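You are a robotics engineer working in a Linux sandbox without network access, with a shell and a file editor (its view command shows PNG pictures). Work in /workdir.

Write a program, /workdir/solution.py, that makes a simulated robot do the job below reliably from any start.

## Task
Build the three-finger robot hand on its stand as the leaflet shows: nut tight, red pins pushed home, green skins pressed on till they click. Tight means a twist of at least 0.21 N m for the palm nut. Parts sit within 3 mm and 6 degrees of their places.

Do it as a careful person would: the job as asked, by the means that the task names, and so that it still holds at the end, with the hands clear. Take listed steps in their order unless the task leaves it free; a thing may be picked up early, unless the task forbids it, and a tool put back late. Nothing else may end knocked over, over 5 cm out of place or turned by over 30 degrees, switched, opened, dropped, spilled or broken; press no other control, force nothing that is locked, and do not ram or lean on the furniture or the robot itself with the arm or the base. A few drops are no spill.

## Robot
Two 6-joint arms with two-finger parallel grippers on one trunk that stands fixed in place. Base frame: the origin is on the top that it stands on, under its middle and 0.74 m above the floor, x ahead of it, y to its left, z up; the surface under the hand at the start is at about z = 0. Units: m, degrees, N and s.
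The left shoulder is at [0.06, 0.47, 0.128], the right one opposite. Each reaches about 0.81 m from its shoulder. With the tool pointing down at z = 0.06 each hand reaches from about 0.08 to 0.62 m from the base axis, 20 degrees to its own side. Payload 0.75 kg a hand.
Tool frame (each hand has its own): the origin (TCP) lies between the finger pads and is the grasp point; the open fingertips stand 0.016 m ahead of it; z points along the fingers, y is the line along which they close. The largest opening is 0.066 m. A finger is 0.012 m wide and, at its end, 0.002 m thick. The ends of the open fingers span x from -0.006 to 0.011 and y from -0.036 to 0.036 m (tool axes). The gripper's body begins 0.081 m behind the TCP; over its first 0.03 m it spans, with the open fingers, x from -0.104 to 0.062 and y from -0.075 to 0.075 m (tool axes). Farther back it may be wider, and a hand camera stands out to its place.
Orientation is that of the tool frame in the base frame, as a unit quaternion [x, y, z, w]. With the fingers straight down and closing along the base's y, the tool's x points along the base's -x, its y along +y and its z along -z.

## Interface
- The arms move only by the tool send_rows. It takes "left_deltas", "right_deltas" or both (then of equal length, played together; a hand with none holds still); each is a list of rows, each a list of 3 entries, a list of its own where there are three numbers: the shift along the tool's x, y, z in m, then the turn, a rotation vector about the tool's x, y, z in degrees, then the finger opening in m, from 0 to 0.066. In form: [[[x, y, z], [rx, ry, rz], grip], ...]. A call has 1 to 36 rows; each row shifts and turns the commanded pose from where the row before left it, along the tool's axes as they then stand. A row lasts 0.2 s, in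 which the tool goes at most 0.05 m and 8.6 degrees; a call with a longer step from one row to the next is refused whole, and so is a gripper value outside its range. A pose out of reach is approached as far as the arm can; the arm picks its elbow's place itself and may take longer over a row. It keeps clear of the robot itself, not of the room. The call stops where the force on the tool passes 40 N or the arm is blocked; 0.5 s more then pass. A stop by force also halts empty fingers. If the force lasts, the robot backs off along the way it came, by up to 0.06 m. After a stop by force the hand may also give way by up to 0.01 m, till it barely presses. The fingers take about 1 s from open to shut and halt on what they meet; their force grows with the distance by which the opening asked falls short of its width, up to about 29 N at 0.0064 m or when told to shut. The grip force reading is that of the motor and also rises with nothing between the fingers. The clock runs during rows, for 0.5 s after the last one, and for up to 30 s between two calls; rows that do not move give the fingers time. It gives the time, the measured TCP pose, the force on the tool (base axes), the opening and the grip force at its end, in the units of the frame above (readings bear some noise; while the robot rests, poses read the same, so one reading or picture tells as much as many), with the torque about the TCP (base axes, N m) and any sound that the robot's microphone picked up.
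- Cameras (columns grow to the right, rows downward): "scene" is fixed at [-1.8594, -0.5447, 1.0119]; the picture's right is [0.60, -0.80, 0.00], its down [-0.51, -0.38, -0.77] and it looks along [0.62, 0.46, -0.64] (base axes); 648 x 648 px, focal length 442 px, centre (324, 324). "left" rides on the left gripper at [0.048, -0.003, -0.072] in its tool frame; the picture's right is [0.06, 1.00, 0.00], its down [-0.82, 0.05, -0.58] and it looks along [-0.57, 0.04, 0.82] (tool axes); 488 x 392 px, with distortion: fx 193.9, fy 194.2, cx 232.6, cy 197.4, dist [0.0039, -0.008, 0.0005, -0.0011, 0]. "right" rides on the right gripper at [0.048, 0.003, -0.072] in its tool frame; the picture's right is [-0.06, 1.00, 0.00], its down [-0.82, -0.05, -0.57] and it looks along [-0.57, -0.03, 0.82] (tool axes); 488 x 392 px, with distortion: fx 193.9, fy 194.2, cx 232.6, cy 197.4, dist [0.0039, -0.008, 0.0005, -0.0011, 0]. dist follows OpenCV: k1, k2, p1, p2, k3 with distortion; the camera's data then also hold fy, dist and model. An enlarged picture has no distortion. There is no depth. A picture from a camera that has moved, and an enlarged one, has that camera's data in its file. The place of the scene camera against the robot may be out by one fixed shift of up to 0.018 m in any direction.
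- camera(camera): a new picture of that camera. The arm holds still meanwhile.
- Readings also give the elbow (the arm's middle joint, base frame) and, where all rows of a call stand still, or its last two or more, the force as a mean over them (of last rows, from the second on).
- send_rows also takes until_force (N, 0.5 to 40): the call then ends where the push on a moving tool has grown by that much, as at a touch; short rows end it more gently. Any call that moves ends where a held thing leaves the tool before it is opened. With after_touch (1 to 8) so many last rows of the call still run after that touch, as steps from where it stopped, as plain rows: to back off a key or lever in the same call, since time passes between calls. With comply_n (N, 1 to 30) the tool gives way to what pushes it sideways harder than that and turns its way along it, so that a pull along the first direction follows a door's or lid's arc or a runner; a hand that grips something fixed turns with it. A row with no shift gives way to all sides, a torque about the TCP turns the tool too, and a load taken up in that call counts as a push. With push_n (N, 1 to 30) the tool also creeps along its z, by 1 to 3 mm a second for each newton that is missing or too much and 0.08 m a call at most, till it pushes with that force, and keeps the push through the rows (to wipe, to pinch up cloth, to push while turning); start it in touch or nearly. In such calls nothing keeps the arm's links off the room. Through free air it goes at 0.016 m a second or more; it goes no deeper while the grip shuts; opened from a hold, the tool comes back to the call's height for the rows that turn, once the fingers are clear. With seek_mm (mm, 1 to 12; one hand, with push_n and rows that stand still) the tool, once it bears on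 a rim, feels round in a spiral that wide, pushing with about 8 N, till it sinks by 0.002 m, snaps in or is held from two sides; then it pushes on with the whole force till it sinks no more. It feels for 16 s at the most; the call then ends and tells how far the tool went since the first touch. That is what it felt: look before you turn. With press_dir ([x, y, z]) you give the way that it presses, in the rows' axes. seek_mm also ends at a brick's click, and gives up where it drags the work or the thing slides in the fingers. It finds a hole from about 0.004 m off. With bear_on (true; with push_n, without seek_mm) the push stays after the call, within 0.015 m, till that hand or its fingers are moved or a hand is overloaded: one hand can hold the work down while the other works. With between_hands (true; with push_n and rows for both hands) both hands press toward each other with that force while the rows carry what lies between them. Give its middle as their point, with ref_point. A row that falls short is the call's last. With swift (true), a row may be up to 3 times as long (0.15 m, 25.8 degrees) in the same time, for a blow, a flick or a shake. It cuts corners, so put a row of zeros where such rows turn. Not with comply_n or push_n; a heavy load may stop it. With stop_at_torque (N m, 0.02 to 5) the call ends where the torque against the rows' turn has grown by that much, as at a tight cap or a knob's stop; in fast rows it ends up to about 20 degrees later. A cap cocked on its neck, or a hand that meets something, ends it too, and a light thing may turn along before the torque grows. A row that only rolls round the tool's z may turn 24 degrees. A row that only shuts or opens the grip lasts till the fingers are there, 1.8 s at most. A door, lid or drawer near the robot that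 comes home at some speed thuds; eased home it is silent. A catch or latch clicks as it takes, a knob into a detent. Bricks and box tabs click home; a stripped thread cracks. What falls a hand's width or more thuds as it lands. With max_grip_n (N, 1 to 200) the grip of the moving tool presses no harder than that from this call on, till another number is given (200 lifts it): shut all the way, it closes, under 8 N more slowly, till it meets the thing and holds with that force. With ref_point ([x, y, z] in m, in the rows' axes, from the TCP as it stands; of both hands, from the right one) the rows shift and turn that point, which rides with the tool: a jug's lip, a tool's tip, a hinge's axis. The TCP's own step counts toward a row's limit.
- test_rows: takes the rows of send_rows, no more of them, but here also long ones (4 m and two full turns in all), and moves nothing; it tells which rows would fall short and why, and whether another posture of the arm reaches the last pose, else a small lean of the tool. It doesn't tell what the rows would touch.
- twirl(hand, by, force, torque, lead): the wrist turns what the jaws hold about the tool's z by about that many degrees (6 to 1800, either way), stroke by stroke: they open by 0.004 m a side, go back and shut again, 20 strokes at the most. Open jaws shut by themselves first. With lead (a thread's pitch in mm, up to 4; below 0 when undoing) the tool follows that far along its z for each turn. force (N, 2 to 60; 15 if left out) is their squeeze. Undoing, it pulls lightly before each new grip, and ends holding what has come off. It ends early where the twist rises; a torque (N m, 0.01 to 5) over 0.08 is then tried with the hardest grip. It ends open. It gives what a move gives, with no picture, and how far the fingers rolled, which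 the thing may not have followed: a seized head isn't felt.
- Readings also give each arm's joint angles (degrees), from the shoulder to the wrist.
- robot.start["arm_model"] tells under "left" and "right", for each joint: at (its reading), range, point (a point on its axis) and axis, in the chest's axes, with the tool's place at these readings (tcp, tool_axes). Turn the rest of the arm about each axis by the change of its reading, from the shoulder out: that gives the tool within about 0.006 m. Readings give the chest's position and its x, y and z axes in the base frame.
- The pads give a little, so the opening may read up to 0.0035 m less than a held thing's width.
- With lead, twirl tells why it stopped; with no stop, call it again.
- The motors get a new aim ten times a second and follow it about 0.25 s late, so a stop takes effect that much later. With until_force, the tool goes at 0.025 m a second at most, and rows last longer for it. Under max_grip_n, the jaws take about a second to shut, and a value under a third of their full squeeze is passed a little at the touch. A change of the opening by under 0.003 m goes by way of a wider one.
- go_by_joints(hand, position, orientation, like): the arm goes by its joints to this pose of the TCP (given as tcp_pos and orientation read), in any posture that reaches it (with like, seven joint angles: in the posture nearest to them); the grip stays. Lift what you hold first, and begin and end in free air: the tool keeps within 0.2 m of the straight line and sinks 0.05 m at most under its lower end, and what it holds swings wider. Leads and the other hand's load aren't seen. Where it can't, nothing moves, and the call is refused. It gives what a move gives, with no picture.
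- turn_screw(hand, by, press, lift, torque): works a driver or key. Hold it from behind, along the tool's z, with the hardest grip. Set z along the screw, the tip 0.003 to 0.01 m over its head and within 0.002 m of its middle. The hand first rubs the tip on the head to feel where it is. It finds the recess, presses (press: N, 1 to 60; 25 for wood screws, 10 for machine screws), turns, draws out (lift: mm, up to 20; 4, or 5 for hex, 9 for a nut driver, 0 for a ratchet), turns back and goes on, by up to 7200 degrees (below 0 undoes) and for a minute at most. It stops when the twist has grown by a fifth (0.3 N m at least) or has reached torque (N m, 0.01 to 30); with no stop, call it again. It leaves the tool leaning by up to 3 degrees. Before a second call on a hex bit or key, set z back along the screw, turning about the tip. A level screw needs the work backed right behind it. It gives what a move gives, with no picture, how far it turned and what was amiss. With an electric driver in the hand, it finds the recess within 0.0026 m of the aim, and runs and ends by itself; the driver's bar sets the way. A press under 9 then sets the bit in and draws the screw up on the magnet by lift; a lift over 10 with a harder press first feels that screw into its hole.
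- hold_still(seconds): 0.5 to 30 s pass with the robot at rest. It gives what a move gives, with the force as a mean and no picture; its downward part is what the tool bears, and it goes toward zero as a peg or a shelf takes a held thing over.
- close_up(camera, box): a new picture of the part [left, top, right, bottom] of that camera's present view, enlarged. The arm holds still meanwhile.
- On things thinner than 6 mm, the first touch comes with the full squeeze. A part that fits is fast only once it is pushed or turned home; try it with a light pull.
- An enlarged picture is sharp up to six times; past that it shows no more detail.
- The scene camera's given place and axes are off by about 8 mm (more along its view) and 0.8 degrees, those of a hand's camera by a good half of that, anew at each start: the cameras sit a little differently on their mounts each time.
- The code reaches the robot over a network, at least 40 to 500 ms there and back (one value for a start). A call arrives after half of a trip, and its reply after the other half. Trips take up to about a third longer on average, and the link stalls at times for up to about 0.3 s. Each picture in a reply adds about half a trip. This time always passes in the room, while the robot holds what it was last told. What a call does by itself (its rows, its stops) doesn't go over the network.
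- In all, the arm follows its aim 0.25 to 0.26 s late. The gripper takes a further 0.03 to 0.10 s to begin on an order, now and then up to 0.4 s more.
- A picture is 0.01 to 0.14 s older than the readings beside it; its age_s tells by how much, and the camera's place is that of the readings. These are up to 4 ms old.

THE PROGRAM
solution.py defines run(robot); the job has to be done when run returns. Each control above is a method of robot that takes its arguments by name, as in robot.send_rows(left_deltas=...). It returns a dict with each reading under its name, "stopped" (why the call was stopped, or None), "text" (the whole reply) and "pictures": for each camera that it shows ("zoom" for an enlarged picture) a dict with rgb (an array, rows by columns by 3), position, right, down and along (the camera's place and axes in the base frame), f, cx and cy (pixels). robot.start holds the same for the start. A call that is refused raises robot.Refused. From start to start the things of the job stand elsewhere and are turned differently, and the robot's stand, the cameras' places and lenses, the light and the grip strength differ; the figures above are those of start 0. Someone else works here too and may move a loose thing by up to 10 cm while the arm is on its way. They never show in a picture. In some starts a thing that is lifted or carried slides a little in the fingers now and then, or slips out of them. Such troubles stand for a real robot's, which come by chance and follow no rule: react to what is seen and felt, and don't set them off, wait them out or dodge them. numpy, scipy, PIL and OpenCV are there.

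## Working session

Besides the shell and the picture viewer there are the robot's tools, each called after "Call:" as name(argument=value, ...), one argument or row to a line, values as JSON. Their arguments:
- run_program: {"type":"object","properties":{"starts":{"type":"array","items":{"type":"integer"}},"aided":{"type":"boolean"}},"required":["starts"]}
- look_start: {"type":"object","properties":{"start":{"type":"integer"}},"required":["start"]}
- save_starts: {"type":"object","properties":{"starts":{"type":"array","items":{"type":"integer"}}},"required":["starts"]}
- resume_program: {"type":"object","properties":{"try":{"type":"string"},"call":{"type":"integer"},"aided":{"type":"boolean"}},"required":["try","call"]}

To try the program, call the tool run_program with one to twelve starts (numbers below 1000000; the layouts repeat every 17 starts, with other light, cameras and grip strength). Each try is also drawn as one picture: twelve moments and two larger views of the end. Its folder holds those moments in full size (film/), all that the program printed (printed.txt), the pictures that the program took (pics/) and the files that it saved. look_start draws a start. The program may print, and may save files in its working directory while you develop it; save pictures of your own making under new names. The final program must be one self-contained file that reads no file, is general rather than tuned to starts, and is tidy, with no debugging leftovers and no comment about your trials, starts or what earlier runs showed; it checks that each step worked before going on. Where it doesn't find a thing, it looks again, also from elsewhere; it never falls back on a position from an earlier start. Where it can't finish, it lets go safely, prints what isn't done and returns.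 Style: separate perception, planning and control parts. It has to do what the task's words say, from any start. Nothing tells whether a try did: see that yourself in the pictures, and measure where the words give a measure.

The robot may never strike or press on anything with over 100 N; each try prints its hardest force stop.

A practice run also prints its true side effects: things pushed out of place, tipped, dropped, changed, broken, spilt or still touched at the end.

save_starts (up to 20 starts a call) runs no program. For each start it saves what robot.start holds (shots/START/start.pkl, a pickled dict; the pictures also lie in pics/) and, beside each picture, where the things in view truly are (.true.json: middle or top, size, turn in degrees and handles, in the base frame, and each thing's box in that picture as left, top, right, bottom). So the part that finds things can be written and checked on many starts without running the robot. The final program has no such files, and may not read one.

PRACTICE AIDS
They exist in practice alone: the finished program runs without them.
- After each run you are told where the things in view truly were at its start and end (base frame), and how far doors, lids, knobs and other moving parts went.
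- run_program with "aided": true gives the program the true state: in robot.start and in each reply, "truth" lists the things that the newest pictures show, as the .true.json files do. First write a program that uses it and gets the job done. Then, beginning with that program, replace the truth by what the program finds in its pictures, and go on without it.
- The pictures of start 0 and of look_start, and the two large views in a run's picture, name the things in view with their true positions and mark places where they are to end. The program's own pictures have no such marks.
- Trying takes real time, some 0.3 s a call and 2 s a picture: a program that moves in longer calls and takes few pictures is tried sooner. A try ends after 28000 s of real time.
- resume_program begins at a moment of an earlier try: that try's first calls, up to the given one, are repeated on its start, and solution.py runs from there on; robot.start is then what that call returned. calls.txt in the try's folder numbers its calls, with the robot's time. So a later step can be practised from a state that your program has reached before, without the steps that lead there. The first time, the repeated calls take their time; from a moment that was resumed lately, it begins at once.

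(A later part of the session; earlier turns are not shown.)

View /tmp/m.png

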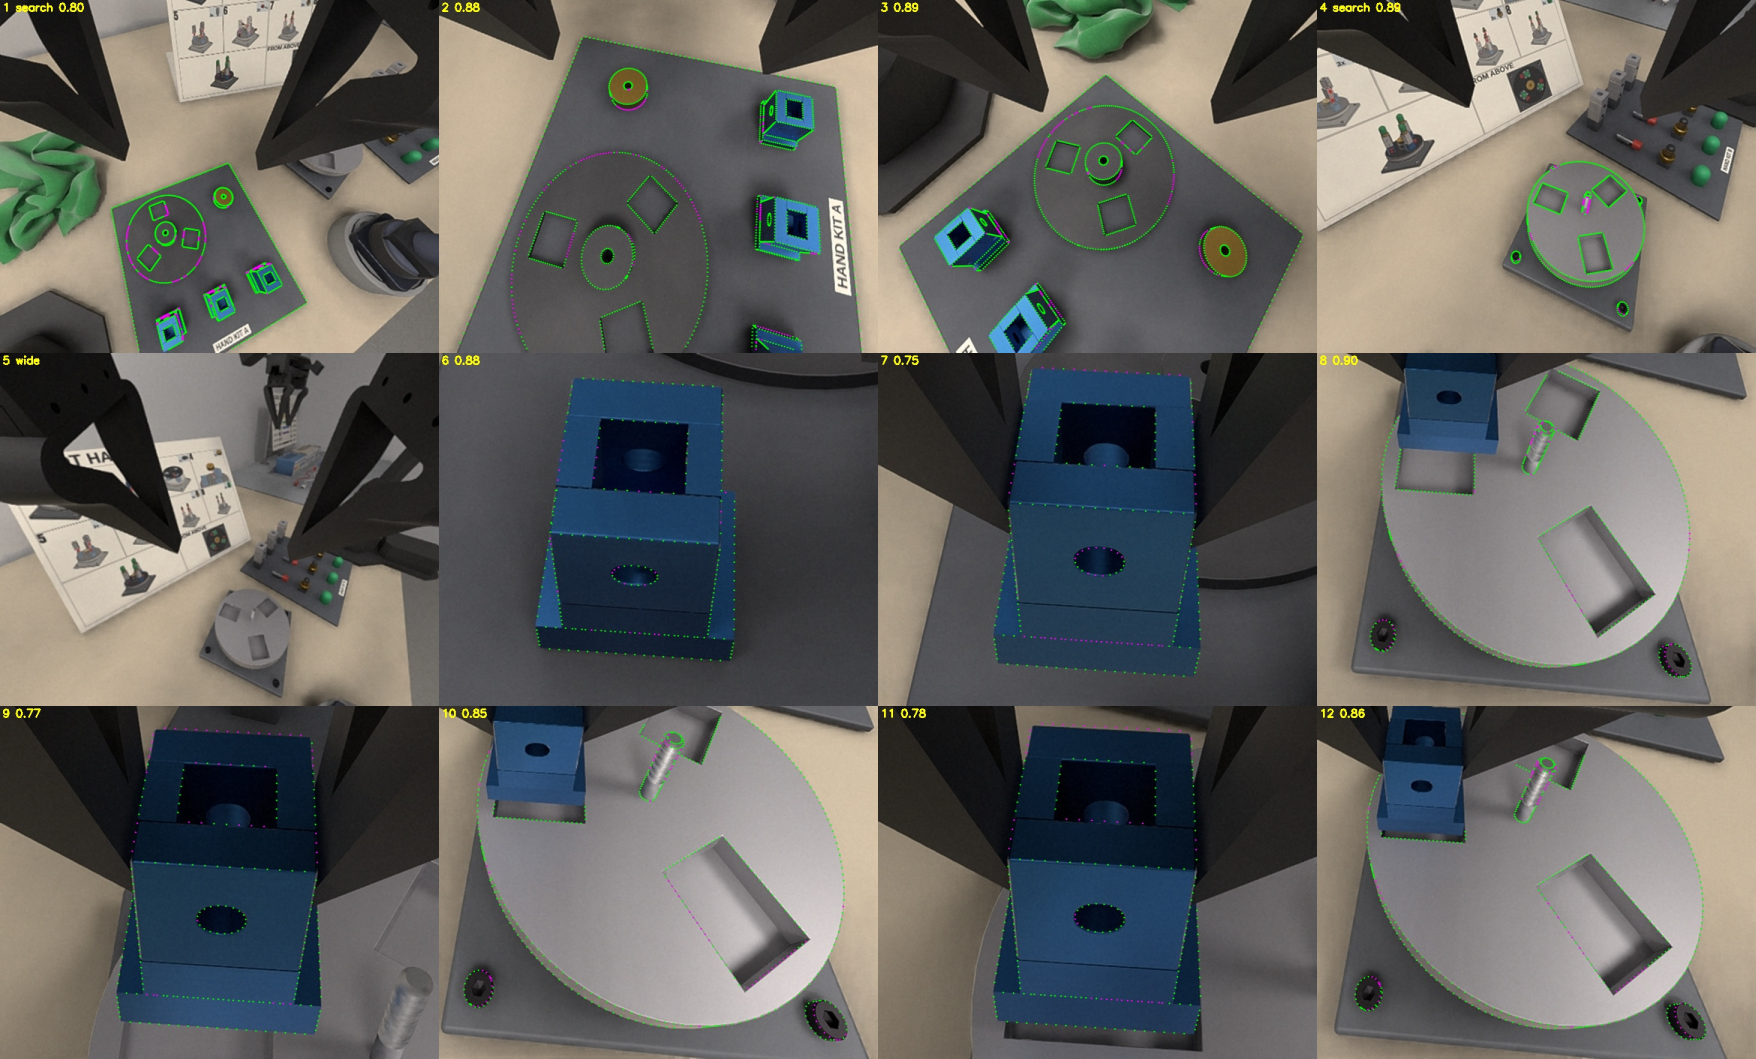

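```bash
cd /workdir
grep -n -B7 -A5 "^SEEK" runs/014_start1/log.txt | cut -c1-420 | head -40; grep -B7 "^HELD" runs/014_start1/log.txt | cut -c1-170 | head -26; tail -3 runs/014_start1/calls.txt
```

```text
69-    t117 l rows 4 at [190.73 -50.56  96.23] lead [ 0.02 -0.22  0.59 -0.05 -0.39  0.08] F [ 2.3 -9.8  1.5] gap 21.5   
70-    t118 l rows 4 at [191.04 -49.95  94.1 ] lead [-0.03 -0.24  0.21  0.23 -0.04  0.02] F [ 1.7 -4.8  0.5] gap 21.5   
71-    t120 l rows 4 at [189.95 -49.27  93.53] lead [ 0.02 -0.16 -0.01 -0.2  -0.02  0.13] F [ 0.6 -4.1 -0.6] gap 21.5   
72-    t121 l rows 4 at [190.45 -49.46  93.82] lead [ 0.02 -0.09 -0.11 -0.06  0.17  0.25] F [ 2.1 -7.8  1.4] gap 21.5   
73-    t123 l rows 6 at [190.56 -49.96  92.42] lead [-0.01  1.1   0.98  0.04 -0.95  0.2 ] F [-0.5  0.5 10.8] gap 21.5   
74-TRIAL (0, 0, 0) before [-0.03  0.07 11.21 -0.01 -0.01 -0.2 ] after [-0.05  0.65  9.81  0.08  0.05 -0.1 ] [-0.5  0.5 10.8]
75-    t126 l rows 3 at [190.84 -49.37  82.91] lead [0. 0. 0. 0. 0. 0.] F [-1.1  1.3  2. ] gap 21.5 {'push_n': 10, 'seek_mm': 3, 'press_dir': [0.18408010891561713, 0.017141793695849093, 0.9827617609399384]} stopped in row 3 (left hand): it sank and bears again, or is held from two sides; the commanded pose is now the measured one the left tool went since the first touch: [0.0001, 0.0005, -0.0093] stopped in row 3 (le
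76:SEEK [-0.58  0.3   0.3   0.26  0.2  -0.03]
77-    t128 l rows 4 at [190.95 -49.37  82.81] lead [ 0.01  1.26  0.58 -0.   -0.64 -0.16] F [ 0.4 -2.2 17.9] gap 21.5   
78-END [-0.66  0.43  0.21  0.42  0.16  0.13] [ 0.4 -2.2 17.9]
79-    t129 l rows 4 at [190.86 -49.26  82.81] lead [-0.03  0.09 -0.16  0.07  0.17  0.11] F [ 2.  -6.5  4.4] gap 21.5   
80-    t131 l rows 1 at [190.96 -49.26  82.91] lead [-0.02  0.09 -0.14  0.07  0.15  0.12] F [-0.1  0.1  0.4] gap 33.4   
81-    t134 l rows 11 at [190.25 -48.86 121.37] lead [-0.03 -0.49 -0.36 -0.08  0.27  0.11] F [-0.9  0.3 -2.5] gap 33.4   
--
213-    t325 l rows 4 at [145.52 -94.74  96.03] lead [ 0.03  0.03  0.11  0.05 -0.1   0.01] F [ 0.   0.7 -2.1] gap 23.7   
214-    t326 l rows 4 at [145.42 -94.64  95.93] lead [ 0.02  0.05  0.05  0.05 -0.06  0.01] F [ 0.8 -3.9 -0.2] gap 23.7   
215-    t328 l rows 4 at [145.42 -94.74  96.23] lead [ 0.02  0.04  0.12  0.05 -0.12 -0.  ] F [-1.3  3.9 -2.2] gap 23.7   
216-    t329 l rows 4 at [145.33 -94.64  95.83] lead [ 0.01  0.05  0.03  0.05 -0.04  0.  ] F [-2.1  7.1 -2.7] gap 23.7   
217-    t332 l rows 8 at [145.57 -95.28  92.34] lead [ 0.04  1.3   0.82  0.17 -0.61 -0.3 ] F [ 2.6  0.9 11.2] gap 23.7   
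218-TRIAL (0, 0, 0) before [-0.07  0.25 13.15  0.06 -0.02 -0.01] after [ 0.62  0.68  9.67  0.07 -0.19  0.08] [ 2.6  0.9 11.2]
219-    t337 l rows 3 at [144.57 -94.5   82.53] lead [0. 0. 0. 0. 0. 0.] F [0.  2.5 2.4] gap 23.7 {'push_n': 10, 'seek_mm': 3, 'press_dir': [0.3526445574939975, -0.00015990586908188446, 0.9357573467035196]} stopped in row 3 (left hand): it sank and bears again, or is held from two sides; the commanded pose is now the measured one the left tool went since the first touch: [-0.0009, 0.0007, -0.0099] stopped in row 3 (l
220:SEEK [ 0.85 -0.24 -0.08  0.38 -1.14  0.19]
221-    t338 l rows 4 at [144.9  -94.52  82.46] lead [ 0.13  1.43  0.41 -0.21 -0.33  0.07] F [ 0.2  5.1 10.2] gap 23.7   
222-END [ 1.03  0.   -0.12  0.27 -1.48  0.17] [ 0.2  5.1 10.2]
223-    t340 l rows 4 at [145.   -94.53  82.47] lead [ 0.06  0.02 -0.06 -0.18  0.07  0.24] F [ 3.5 -9.8  5.2] gap 23.7   
224-    t342 l rows 1 at [145.4  -94.53  82.26] lead [ 0.06 -0.03  0.01 -0.05  0.01  0.18] F [ 0.8  1.4 -0.5] gap 35.7   
225-    t344 l rows 11 at [145.05 -93.51 121.38] lead [-0.01 -0.44 -0.24 -0.01 -0.02  0.05] F [ 0.1 -0.5 -0.6] gap 35.7   
    t38 l rows 12 at [ 52.73 292.57  49.72] lead [-0.07 -0.31  0.2   0.16 -0.   -0.3 ] F [ 1.6 -0.6 -4.5] gap 40.0   
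    t39 l rows 4 at [ 52.63 292.48  51.78] lead [-0.1   0.49  0.11  0.14 -0.11 -0.12] F [ 0.7 -0.5  0.1] gap 40.0   
    t41 l rows 4 at [ 52.62 293.96  49.61] lead [-0.07 -0.07  0.01 -0.02 -0.1   0.05] F [ 2.1  2.2 -4.3] gap 40.0   
    t42 l rows 1 at [ 52.32 293.77  49.71] lead [-0.14 -0.11  0.08 -0.03 -0.14 -0.12] F [-0.9 -5.   0.1] gap 21.5   
    t45 l rows 11 at [ 51.56 293.76  80.71] lead [-0.26  0.18  0.09 -0.01 -0.2  -0.02] F [-1.1 -3.6 -1.8] gap 21.5   
    t48 l rows 9 at [ 50.83 294.2  107.32] lead [-0.06  0.27  0.19 -0.22 -0.39  0.26] F [-0.6  3.5 -1.3] gap 21.5   
  sight v007 x4.4 score 0.75 n 228 off [-0.01  0.49  0.48  0.22 -0.02 -0.16] sd [0.05 0.07 0.11 0.1  0.08 0.16]
HELD [   6.95    0.01   42.07  122.3  -122.19  -10.68]
--
    t144 l rows 13 at [ 48.96 224.93  49.69] lead [-0.   -0.17  0.04 -0.13  0.26 -0.01] F [-0.5 -2.7 -0.9] gap 39.4   
    t145 l rows 4 at [ 49.45 224.44  51.18] lead [ 0.03  0.18  0.05  0.01  0.26 -0.18] F [-0.5 -2.6  0.7] gap 39.4   
    t147 l rows 4 at [ 49.93 226.15  48.96] lead [-0.06 -0.34  0.04  0.3  -0.03 -0.22] F [ 1.2 -0.3 -1.6] gap 39.4   
    t148 l rows 1 at [ 49.94 226.04  48.97] lead [ 0.03 -0.2  -0.01  0.16  0.09 -0.04] F [-0.3 -3.3 -0.4] gap 21.6   
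    t151 l rows 11 at [ 50.57 226.78  79.04] lead [ 0.04  0.31 -0.28  0.14  0.2   0.02] F [ 1.1  0.5 -0.9] gap 21.6   
    t153 l rows 8 at [ 51.22 227.79 104.04] lead [ 0.02  0.36 -0.32  0.17  0.19 -0.15] F [ 0.   1.  -2.1] gap 21.6   
  sight v021 x4.6 score 0.76 n 223 off [ 0.07  0.92 -0.24  0.32 -0.02  0.04] sd [0.05 0.05 0.12 0.08 0.08 0.15]
HELD [   2.8    -0.07   41.97 -126.99  127.14    0.28]
--
    t238 l rows 34 at [ 41.42 161.61  97.2 ] lead [-0.02  0.63 -0.13  0.25  0.14  0.08] F [-0.1 -4.3  0.8] gap 41.6   
  sight v034 x4.6 score 0.83 n 185 off [-0.64  1.34  0.26 -0.09  0.07  0.56] sd [0.09 0.09 0.19 0.14 0.1  0.21]
    t241 l rows 13 at [ 42.7 162.7  49.4] lead [-0.19  0.04 -0.1   0.76  0.01 -0.81] F [ 0.1 -0.7 -1.1] gap 41.6   
    t243 l rows 1 at [ 43.11 162.41  49.49] lead [-0.24  0.05 -0.11  0.44  0.2  -0.85] F [ 0.8 -1.  -0.5] gap 23.7   
    t246 l rows 11 at [ 42.28 163.62  80.9 ] lead [ 0.01  0.64 -0.42 -0.46  0.28  0.22] F [-0.9  5.3 -2.8] gap 23.7   
    t248 l rows 8 at [ 41.99 164.56 107.36] lead [ 0.2   0.64 -0.41 -0.61  0.35  0.62] F [-0.4  3.4 -3. ] gap 23.7   
  sight v035 x4.0 score 0.82 n 185 off [-0.12 -0.05  0.28  0.01 -0.03  0.06] sd [0.08 0.1  0.1  0.16 0.14 0.24]
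HELD [  11.58   -0.05   41.02   -0.04 -160.09   -0.39]
202 341.5 s send_rows
203 344.4 s send_rows
204 344.6 s close_up
```

```bash
cd /workdir && wc -l src/*.py dev/*.py && ls runs
```

```text
  217 src/a_geometry.py
  137 src/b_parts.py
  199 src/c_vision.py
  106 src/d_eye.py
  111 src/d_plan.py
  211 src/e_control.py
  134 src/f_job.py
   61 dev/ba.py
   62 dev/base.py
   47 dev/devtools.py
   57 dev/exp.py
   26 dev/kin.py
   47 dev/lib.py
   15 dev/mont.py
   13 dev/v.py
 1443 total
002_start0
003_start0
004_start0
005_start0
006_start0
007_start1
007_start2
007_start3
007_start4
008_start0
009_start1
009_start3
010_start5
010_start6
011_start5
012_start3
012_start6
013_start3
013_start6
014_start1
```

```bash
cd /workdir && cat src/a_geometry.py src/b_parts.py
```

```text
"""Builds the three-finger robot hand on its stand, in the order of the leaflet.

Lengths are in millimetres and angles in degrees, except where the robot is spoken to.
"""
from dataclasses import dataclass

import cv2
import numpy as np
from scipy.spatial import ConvexHull
from scipy.spatial.transform import Rotation


# ======================================================================================
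# Geometry
# ======================================================================================

def frame(position=(0, 0, 0), turn=(0, 0, 0)):
    """A pose from a position and a rotation vector in degrees."""
    pose = np.eye(4)
    pose[:3, :3] = cv2.Rodrigues(np.radians(np.asarray(turn, float)))[0]
    pose[:3, 3] = position
    return pose


def shift(x=0.0, y=0.0, z=0.0):
    return frame((x, y, z))


def spin(x=0.0, y=0.0, z=0.0):
    return frame(turn=(x, y, z))


def inverse(pose):
    back = np.eye(4)
    back[:3, :3] = pose[:3, :3].T
    back[:3, 3] = -pose[:3, :3].T @ pose[:3, 3]
    return back


def carry(pose, points):
    return np.asarray(points, float) @ pose[:3, :3].T + pose[:3, 3]


def turn_of(pose):
    return Rotation.from_matrix(pose[:3, :3]).as_rotvec(degrees=True)


def offset_of(pose):
    """Shift and rotation vector of a pose, as six numbers."""
    return np.r_[pose[:3, 3], turn_of(pose)]


def heading(pose):
    return np.degrees(np.arctan2(pose[1, 0], pose[0, 0]))


def lean(pose):
    return np.degrees(np.arccos(np.clip(pose[2, 2], -1, 1)))


def wrap(angle, period=360.0):
    return (angle + period / 2) % period - period / 2


def unit(vectors):
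    vectors = np.asarray(vectors, float)
    return vectors / np.maximum(np.linalg.norm(vectors, axis=-1, keepdims=True), 1e-12)


class Shape:
    """A rigid thing as the edges that it shows and the convex solids with which it hides others."""

    SPACING = 1.5

    def __init__(self):
        self.creases = np.zeros((0, 4, 3))      # point, tangent and the normals of both faces
        self.fillets = np.zeros(0)              # the radius with which each crease is rounded
        self.rounds = np.zeros((0, 3, 3))       # point on the axis, axis, (radius, normal's radial and axial part)
        self.solids = []                        # (plane normals, plane offsets, centre, radius)

    def add(self, other, pose=np.eye(4)):
        turn = pose[:3, :3]
        creases = other.creases @ turn.T
        creases[:, 0] += pose[:3, 3]
        rounds = other.rounds.copy()
        rounds[:, 0], rounds[:, 1] = carry(pose, rounds[:, 0]), rounds[:, 1] @ turn.T
        self.creases = np.concatenate([self.creases, creases])
        self.fillets = np.concatenate([self.fillets, other.fillets])
        self.rounds = np.concatenate([self.rounds, rounds])
        for normals, offsets, centre, radius in other.solids:
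            normals = normals @ turn.T
            self.solids.append((normals, offsets + normals @ pose[:3, 3], carry(pose, centre), radius))
        return self

    def corners(self):
        return np.concatenate([self.creases[:, 0], self.rounds[:, 0]])

    def _crease(self, points, tangents, one, other, fillet):
        rows = np.stack(np.broadcast_arrays(points, tangents, one, other), axis=1)
        self.creases = np.concatenate([self.creases, rows])
        self.fillets = np.concatenate([self.fillets, np.full(len(rows), float(fillet))])

    def line(self, start, end, one, other, spacing=SPACING, fillet=0.0):
        start, end = np.asarray(start, float), np.asarray(end, float)
        length = np.linalg.norm(end - start)
        count = max(1, int(round((length - 1.5) / spacing)))
        margin = min((0.75 + fillet) / length, 0.4)
        along = margin + (1 - 2 * margin) * (np.arange(count) + 0.5) / count
        self._crease(start + along[:, None] * (end - start), unit(end - start), unit(one), unit(other), fillet)
        return self

    def rim(self, length, width, z, spacing=SPACING):
        """A rectangular outline on a face that looks up."""
        corners = [(sx * length / 2, sy * width / 2, z) for sx, sy in ((1, 1), (-1, 1), (-1, -1), (1, -1))]
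        for i in range(4):
            self.line(corners[i - 1], corners[i], (0, 0, 1), (0, 0, 1), spacing)
        return self

    def ring(self, radius, z, one=(0, 1), other=(0, 1), spacing=SPACING, fillet=0.0):
        """A circle about z; the faces' normals are given by their radial and axial part."""
        count = max(20, int(2 * np.pi * radius / spacing))
        angle = (np.arange(count) + 0.5) * 2 * np.pi / count
        out = np.stack([np.cos(angle), np.sin(angle), 0 * angle], axis=1)
        up = np.array([0.0, 0.0, 1.0])
        faces = [out * face[0] + up * face[1] for face in (one, other)]
        self._crease(out * radius + up * z, np.cross(up, out), *faces, fillet)
        return self

    def box(self, length, width, bottom, top, spacing=SPACING, fillet=0.0):
        half = np.array([length, width, top - bottom]) / 2
        centre = np.array([0, 0, (bottom + top) / 2])
        axes = np.eye(3)
        for i in range(3):
            j, k = (i + 1) % 3, (i + 2) % 3
            for one in (axes[j], -axes[j]):
                for other in (axes[k], -axes[k]):
                    middle = centre + (one + other) * half
                    self.line(middle - axes[i] * half, middle + axes[i] * half, one, other, spacing, fillet)
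        normals = np.vstack([axes, -axes])
        self.solids.append((normals, normals @ centre + np.tile(half, 2), centre, np.linalg.norm(half)))
        return self

    def hull(self, corners):
        """A solid round these corners that shows no edges of its own."""
        corners = np.asarray(corners, float)
        planes = np.unique(ConvexHull(corners).equations.round(6), axis=0)
        centre = corners.mean(0)
        self.solids.append((planes[:, :3], -planes[:, 3], centre, np.linalg.norm(corners - centre, axis=1).max()))
        return self

    def turned(self, profile, spacing=SPACING, fillet=0.0):
        """A convex body about z, from its (radius, z) corners, bottom to top."""
        profile = np.array([(0, profile[0][1])] + list(profile) + [(0, profile[-1][1])], float)
        steps = np.diff(profile, axis=0)
        lengths = np.linalg.norm(steps, axis=1)
        faces = unit(np.stack([steps[:, 1], -steps[:, 0]], axis=1))
        angle = np.arange(16) * np.pi / 8
        normals, offsets = [(0, 0, -1), (0, 0, 1)], [-profile[0, 1], profile[-1, 1]]
        for i in range(1, len(steps)):
            if lengths[i] > 0 and lengths[i - 1] > 0 and faces[i] @ faces[i - 1] < 0.8:
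                self.ring(*profile[i], faces[i - 1], faces[i], spacing, fillet)
            if i == len(steps) - 1:
                break
            count = max(1, int(round(lengths[i] / spacing)))
            for radius, z in profile[i] + steps[i] * ((np.arange(count) + 0.5) / count)[:, None]:
                row = [[(0, 0, z), (0, 0, 1), (radius, *faces[i])]]
                self.rounds = np.concatenate([self.rounds, row])
            normals += [(faces[i][0] * np.cos(a), faces[i][0] * np.sin(a), faces[i][1]) for a in angle]
            offsets += [faces[i] @ (profile[i] * (0.98, 1))] * len(angle)
        centre = np.array([0, 0, (profile[0, 1] + profile[-1, 1]) / 2])
        radius = np.linalg.norm(profile - (0, centre[2]), axis=1).max()
        self.solids.append((np.array(normals, float), np.array(offsets), centre, radius))
        return self

    def edges(self, eye):
        """Points and tangents of the creases and outlines that the eye sees."""
        corner, tangent, one, other = self.creases.transpose(1, 0, 2)
        sight = unit(eye - corner)
        faces = np.stack([(sight * one).sum(1), (sight * other).sum(1)])
        facing = faces.max(0) > 0.03
        grazing = unit(np.cross(tangent, sight))
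        grazing *= np.sign((grazing * (one + other)).sum(1, keepdims=True))
        bulge = np.where(faces.min(0)[:, None] > 0.03, unit(one + other), grazing)
        rounded = corner + (bulge - one - other) * self.fillets[:, None]
        points, tangents = [rounded[facing]], [tangent[facing]]
        corners = [corner[facing]]
        base, axis, (radius, radial, axial) = self.rounds[:, 0], self.rounds[:, 1], self.rounds[:, 2].T
        height = ((eye - base) * axis).sum(1)
        aside = eye - base - axis * height[:, None]
        cosine = (radius - axial * height / np.maximum(radial, 1e-6)) / np.maximum(np.linalg.norm(aside, axis=1), 1e-6)
        real = np.abs(cosine) < 1
        sine = np.sqrt(np.maximum(1 - cosine ** 2, 0))
        for side in (1, -1):
            out = unit(aside) * cosine[:, None] + np.cross(axis, unit(aside)) * (side * sine)[:, None]
            point = base + out * radius[:, None]
            points.append(point[real])
            corners.append(point[real])
            tangents.append(unit(np.cross(out * radial[:, None] + axis * axial[:, None], eye - point))[real])
        shown = ~self.hides(np.concatenate(corners), eye)
        return np.concatenate(points)[shown], np.concatenate(tangents)[shown]

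    def hides(self, points, eye, grown=-0.12):
        """Which of the points the solids hide from the eye."""
        hidden = np.zeros(len(points), bool)
        rays = eye - points
        span = np.maximum((rays ** 2).sum(1), 1e-9)
        for normals, offsets, centre, radius in self.solids:
            nearest = np.clip(((centre - points) * rays).sum(1) / span, 0, 1)
            miss = np.linalg.norm(points + rays * nearest[:, None] - centre, axis=1)
            near = np.flatnonzero((miss < radius + max(grown, 0)) & ~hidden)
            if len(near):
                room, rate = offsets + grown - points[near] @ normals.T, rays[near] @ normals.T
                reach = room / np.where(np.abs(rate) < 1e-9, 1e-9, rate)
                enter = np.where(rate <= -1e-9, reach, 0).max(1)
                leave = np.where(rate > -1e-9, reach, 1).min(1)
                hidden[near] = enter < leave
        return hidden


# ======================================================================================
# The parts, as measured. Each has its origin in the middle of the face that it comes to rest on.
# ======================================================================================

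def dome(radius, z):
    return [(radius * np.cos(a), z + radius * np.sin(a)) for a in np.radians([0, 15, 30, 45, 60, 75, 85])]


def make_stand():
    shape = Shape().turned([(60, 36.1), (60, 50)], spacing=2).turned([(2.85, 50), (2.85, 82.1), (2, 83.2)])
    for k in range(3):
        shape.add(Shape().rim(31.1, 25.1, 50), spin(z=120 * k) @ shift(38))
    for k in range(4):
        shape.add(Shape().turned([(4.4, 14), (4.4, 18.8)]), spin(z=90 * k) @ shift(54.1, 54.1))
    return shape


def make_knuckle():
    shape = Shape().box(30, 23.8, 1, 9.9).box(21.9, 23.8, 9.9, 41).rim(12.3, 10.6, 41)
    for side in (90, -90):
        shape.add(Shape().ring(3.1, 11.9), shift(z=30.1) @ spin(x=side))
    return shape


def make_cover():
    shape = Shape().turned([(59.85, 0), (59.85, 5)], spacing=2).turned([(14.8, 5), (14.8, 23)]).ring(3.55, 23)
    for k in range(3):
        shape.add(Shape().rim(23.3, 25.35, 5), spin(z=120 * k) @ shift(38))
    return shape


def make_nut():
    return Shape().turned([(14.85, 0.7), (14.85, 13.8)]).ring(3.25, 13.8)


def make_link():
    shape = Shape().box(21.8, 19.8, 0, 45.7, fillet=0.4).ring(4.36, 45.7)
    for side in (90, -90):
        for z in (7.6, 27.6):
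            shape.add(Shape().ring(2.83, 10.25), shift(z=z) @ spin(x=side))
    return shape


def make_pin():
    return Shape().turned([(6.47, 0), (6.47, 12.05)], fillet=1.2).turned([(1.2, -26), (2.53, -24), (2.53, 0)])


def make_core():
    return Shape().turned([(9.42, 0), (9.42, 8.8), (8.9, 9.6)]).turned([(5.97, 9.6)] + dome(5.97, 21.3))


def make_skin():
    return Shape().turned([(9.4, 0)] + dome(9.4, 17.6))


def make_knuckle_kit():
    return Shape().box(220, 220, 0, 7, spacing=4)


def make_finger_kit():
    shape = Shape().box(200, 220, 0, 7, spacing=4)
    for x in (-62, 0, 62):
        shape.add(Shape().box(20.3, 18.4, 7, 29.6), shift(x, 80)).add(Shape().box(16.3, 16.3, 7, 17.6), shift(x, -32))
    return shape


def make_finger_outlines(gap):
    """The outlines of both fingertips as their camera sees them, in the tool's frame."""
    shape, facing = Shape(), (0.5, 0, -1)
    for side in (1, -1):
        y = gap / 2
        shape.line((-2.35, side * (y + 0.1), 15), (-16, side * (y + 4), -24), facing, facing, 1.0)
        shape.line((-2, side * y, 16), (8, side * y, 16), facing, facing, 0.6)
        shape.line((7.8, side * (y + 2.4), 15), (13.1, side * (y + 13), -9), facing, facing, 1.0)
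    return shape


def make_fingers(gap):
    """Both fingers as solids: the wedge at the tip and the stout part behind it."""
    wedge = [(-2, 0, 16), (8, 0, 16), (-2, 2, 16), (8, 2, 16), (-16, 4, -24), (-16, 20, -24), (16.4, 4, -24), (16.4, 20, -24)]
    stout = [(-12, 3, -12), (13.5, 3, -12), (-12, 14, -12), (13.5, 14, -12), (14, 33, -15), (-12, 33, -15),
             (19, 4, -26), (19, 45, -26), (-30, 7, -50), (-30, 50, -50), (19, 7, -65), (19, 50, -65)]
    shape = Shape()
    for side in (1, -1):
        for corners in (wedge, stout):
            shape.hull((np.array(corners) + (0, gap / 2, 0)) * (1, side, 1))
    return shape


@dataclass(eq=False)
class Kind:
    """What is known of one sort of part, in its own frame."""
    name: str
    shape: Shape
    turns: tuple        # the turns about z that leave it alike; none for a round part
    width: float        # between the fingers
    tips: float         # where the fingertips grip it
    foot: float         # its lowest point
    top: float
    plunge: float       # the way from the first touch to its seat


KNUCKLE = Kind("knuckle", make_knuckle(), (0, 180), 23.8, 27, 0, 41, 10)
COVER = Kind("cover", make_cover(), (0, 120, 240), 29.6, 13, 0, 23, 33)
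NUT = Kind("nut", make_nut(), (), 29.7, 5, 0, 14, 10)
LINK = Kind("link", make_link(), (0, 180), 19.8, 33, -21, 45.7, 21)
PIN = Kind("pin", make_pin(), (), 12.9, 0, -26, 12, 26)
CORE = Kind("core", make_core(), (), 18.8, 3.5, -9, 27.3, 9)
SKIN = Kind("skin", make_skin(), (), 18.8, 7, 0, 27, 17)


@dataclass(eq=False)
class Part:
    """One part with its place in the kit and its seat on the stand."""
    kind: Kind
    slot: np.ndarray
    seat: np.ndarray
    state: str = "kit"


def leaflet():
    """The parts in the order of their assembly, for the knuckle kit and for the finger kit."""
    fingers = [spin(z=120 * k) @ shift(38) for k in range(3)]
    columns = (-62, 0, 62)
    palm = [Part(KNUCKLE, shift(x, -62, 7), finger @ shift(z=40)) for x, finger in zip((-66, 0, 66), fingers)]
    palm += [Part(COVER, shift(-38, 38.2, 7) @ spin(z=90), shift(z=50)), Part(NUT, shift(68, 55, 7), shift(z=73))]
    digits = [Part(kind, shift(x) @ slot, finger @ seat) for kind, slot, seat in (
        (LINK, shift(0, 80, 29.7), shift(z=81)),
        (PIN, shift(0, 16, 13.75) @ spin(x=90), shift(0, 11.9, 70.1) @ spin(x=-90)),
        (CORE, shift(0, -32, 17.7), shift(z=126.7)),
        (SKIN, shift(0, -76.1, 7.45), shift(z=136.3))) for x, finger in zip(columns, fingers)]
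    return palm, digits


STAND = make_stand()
```

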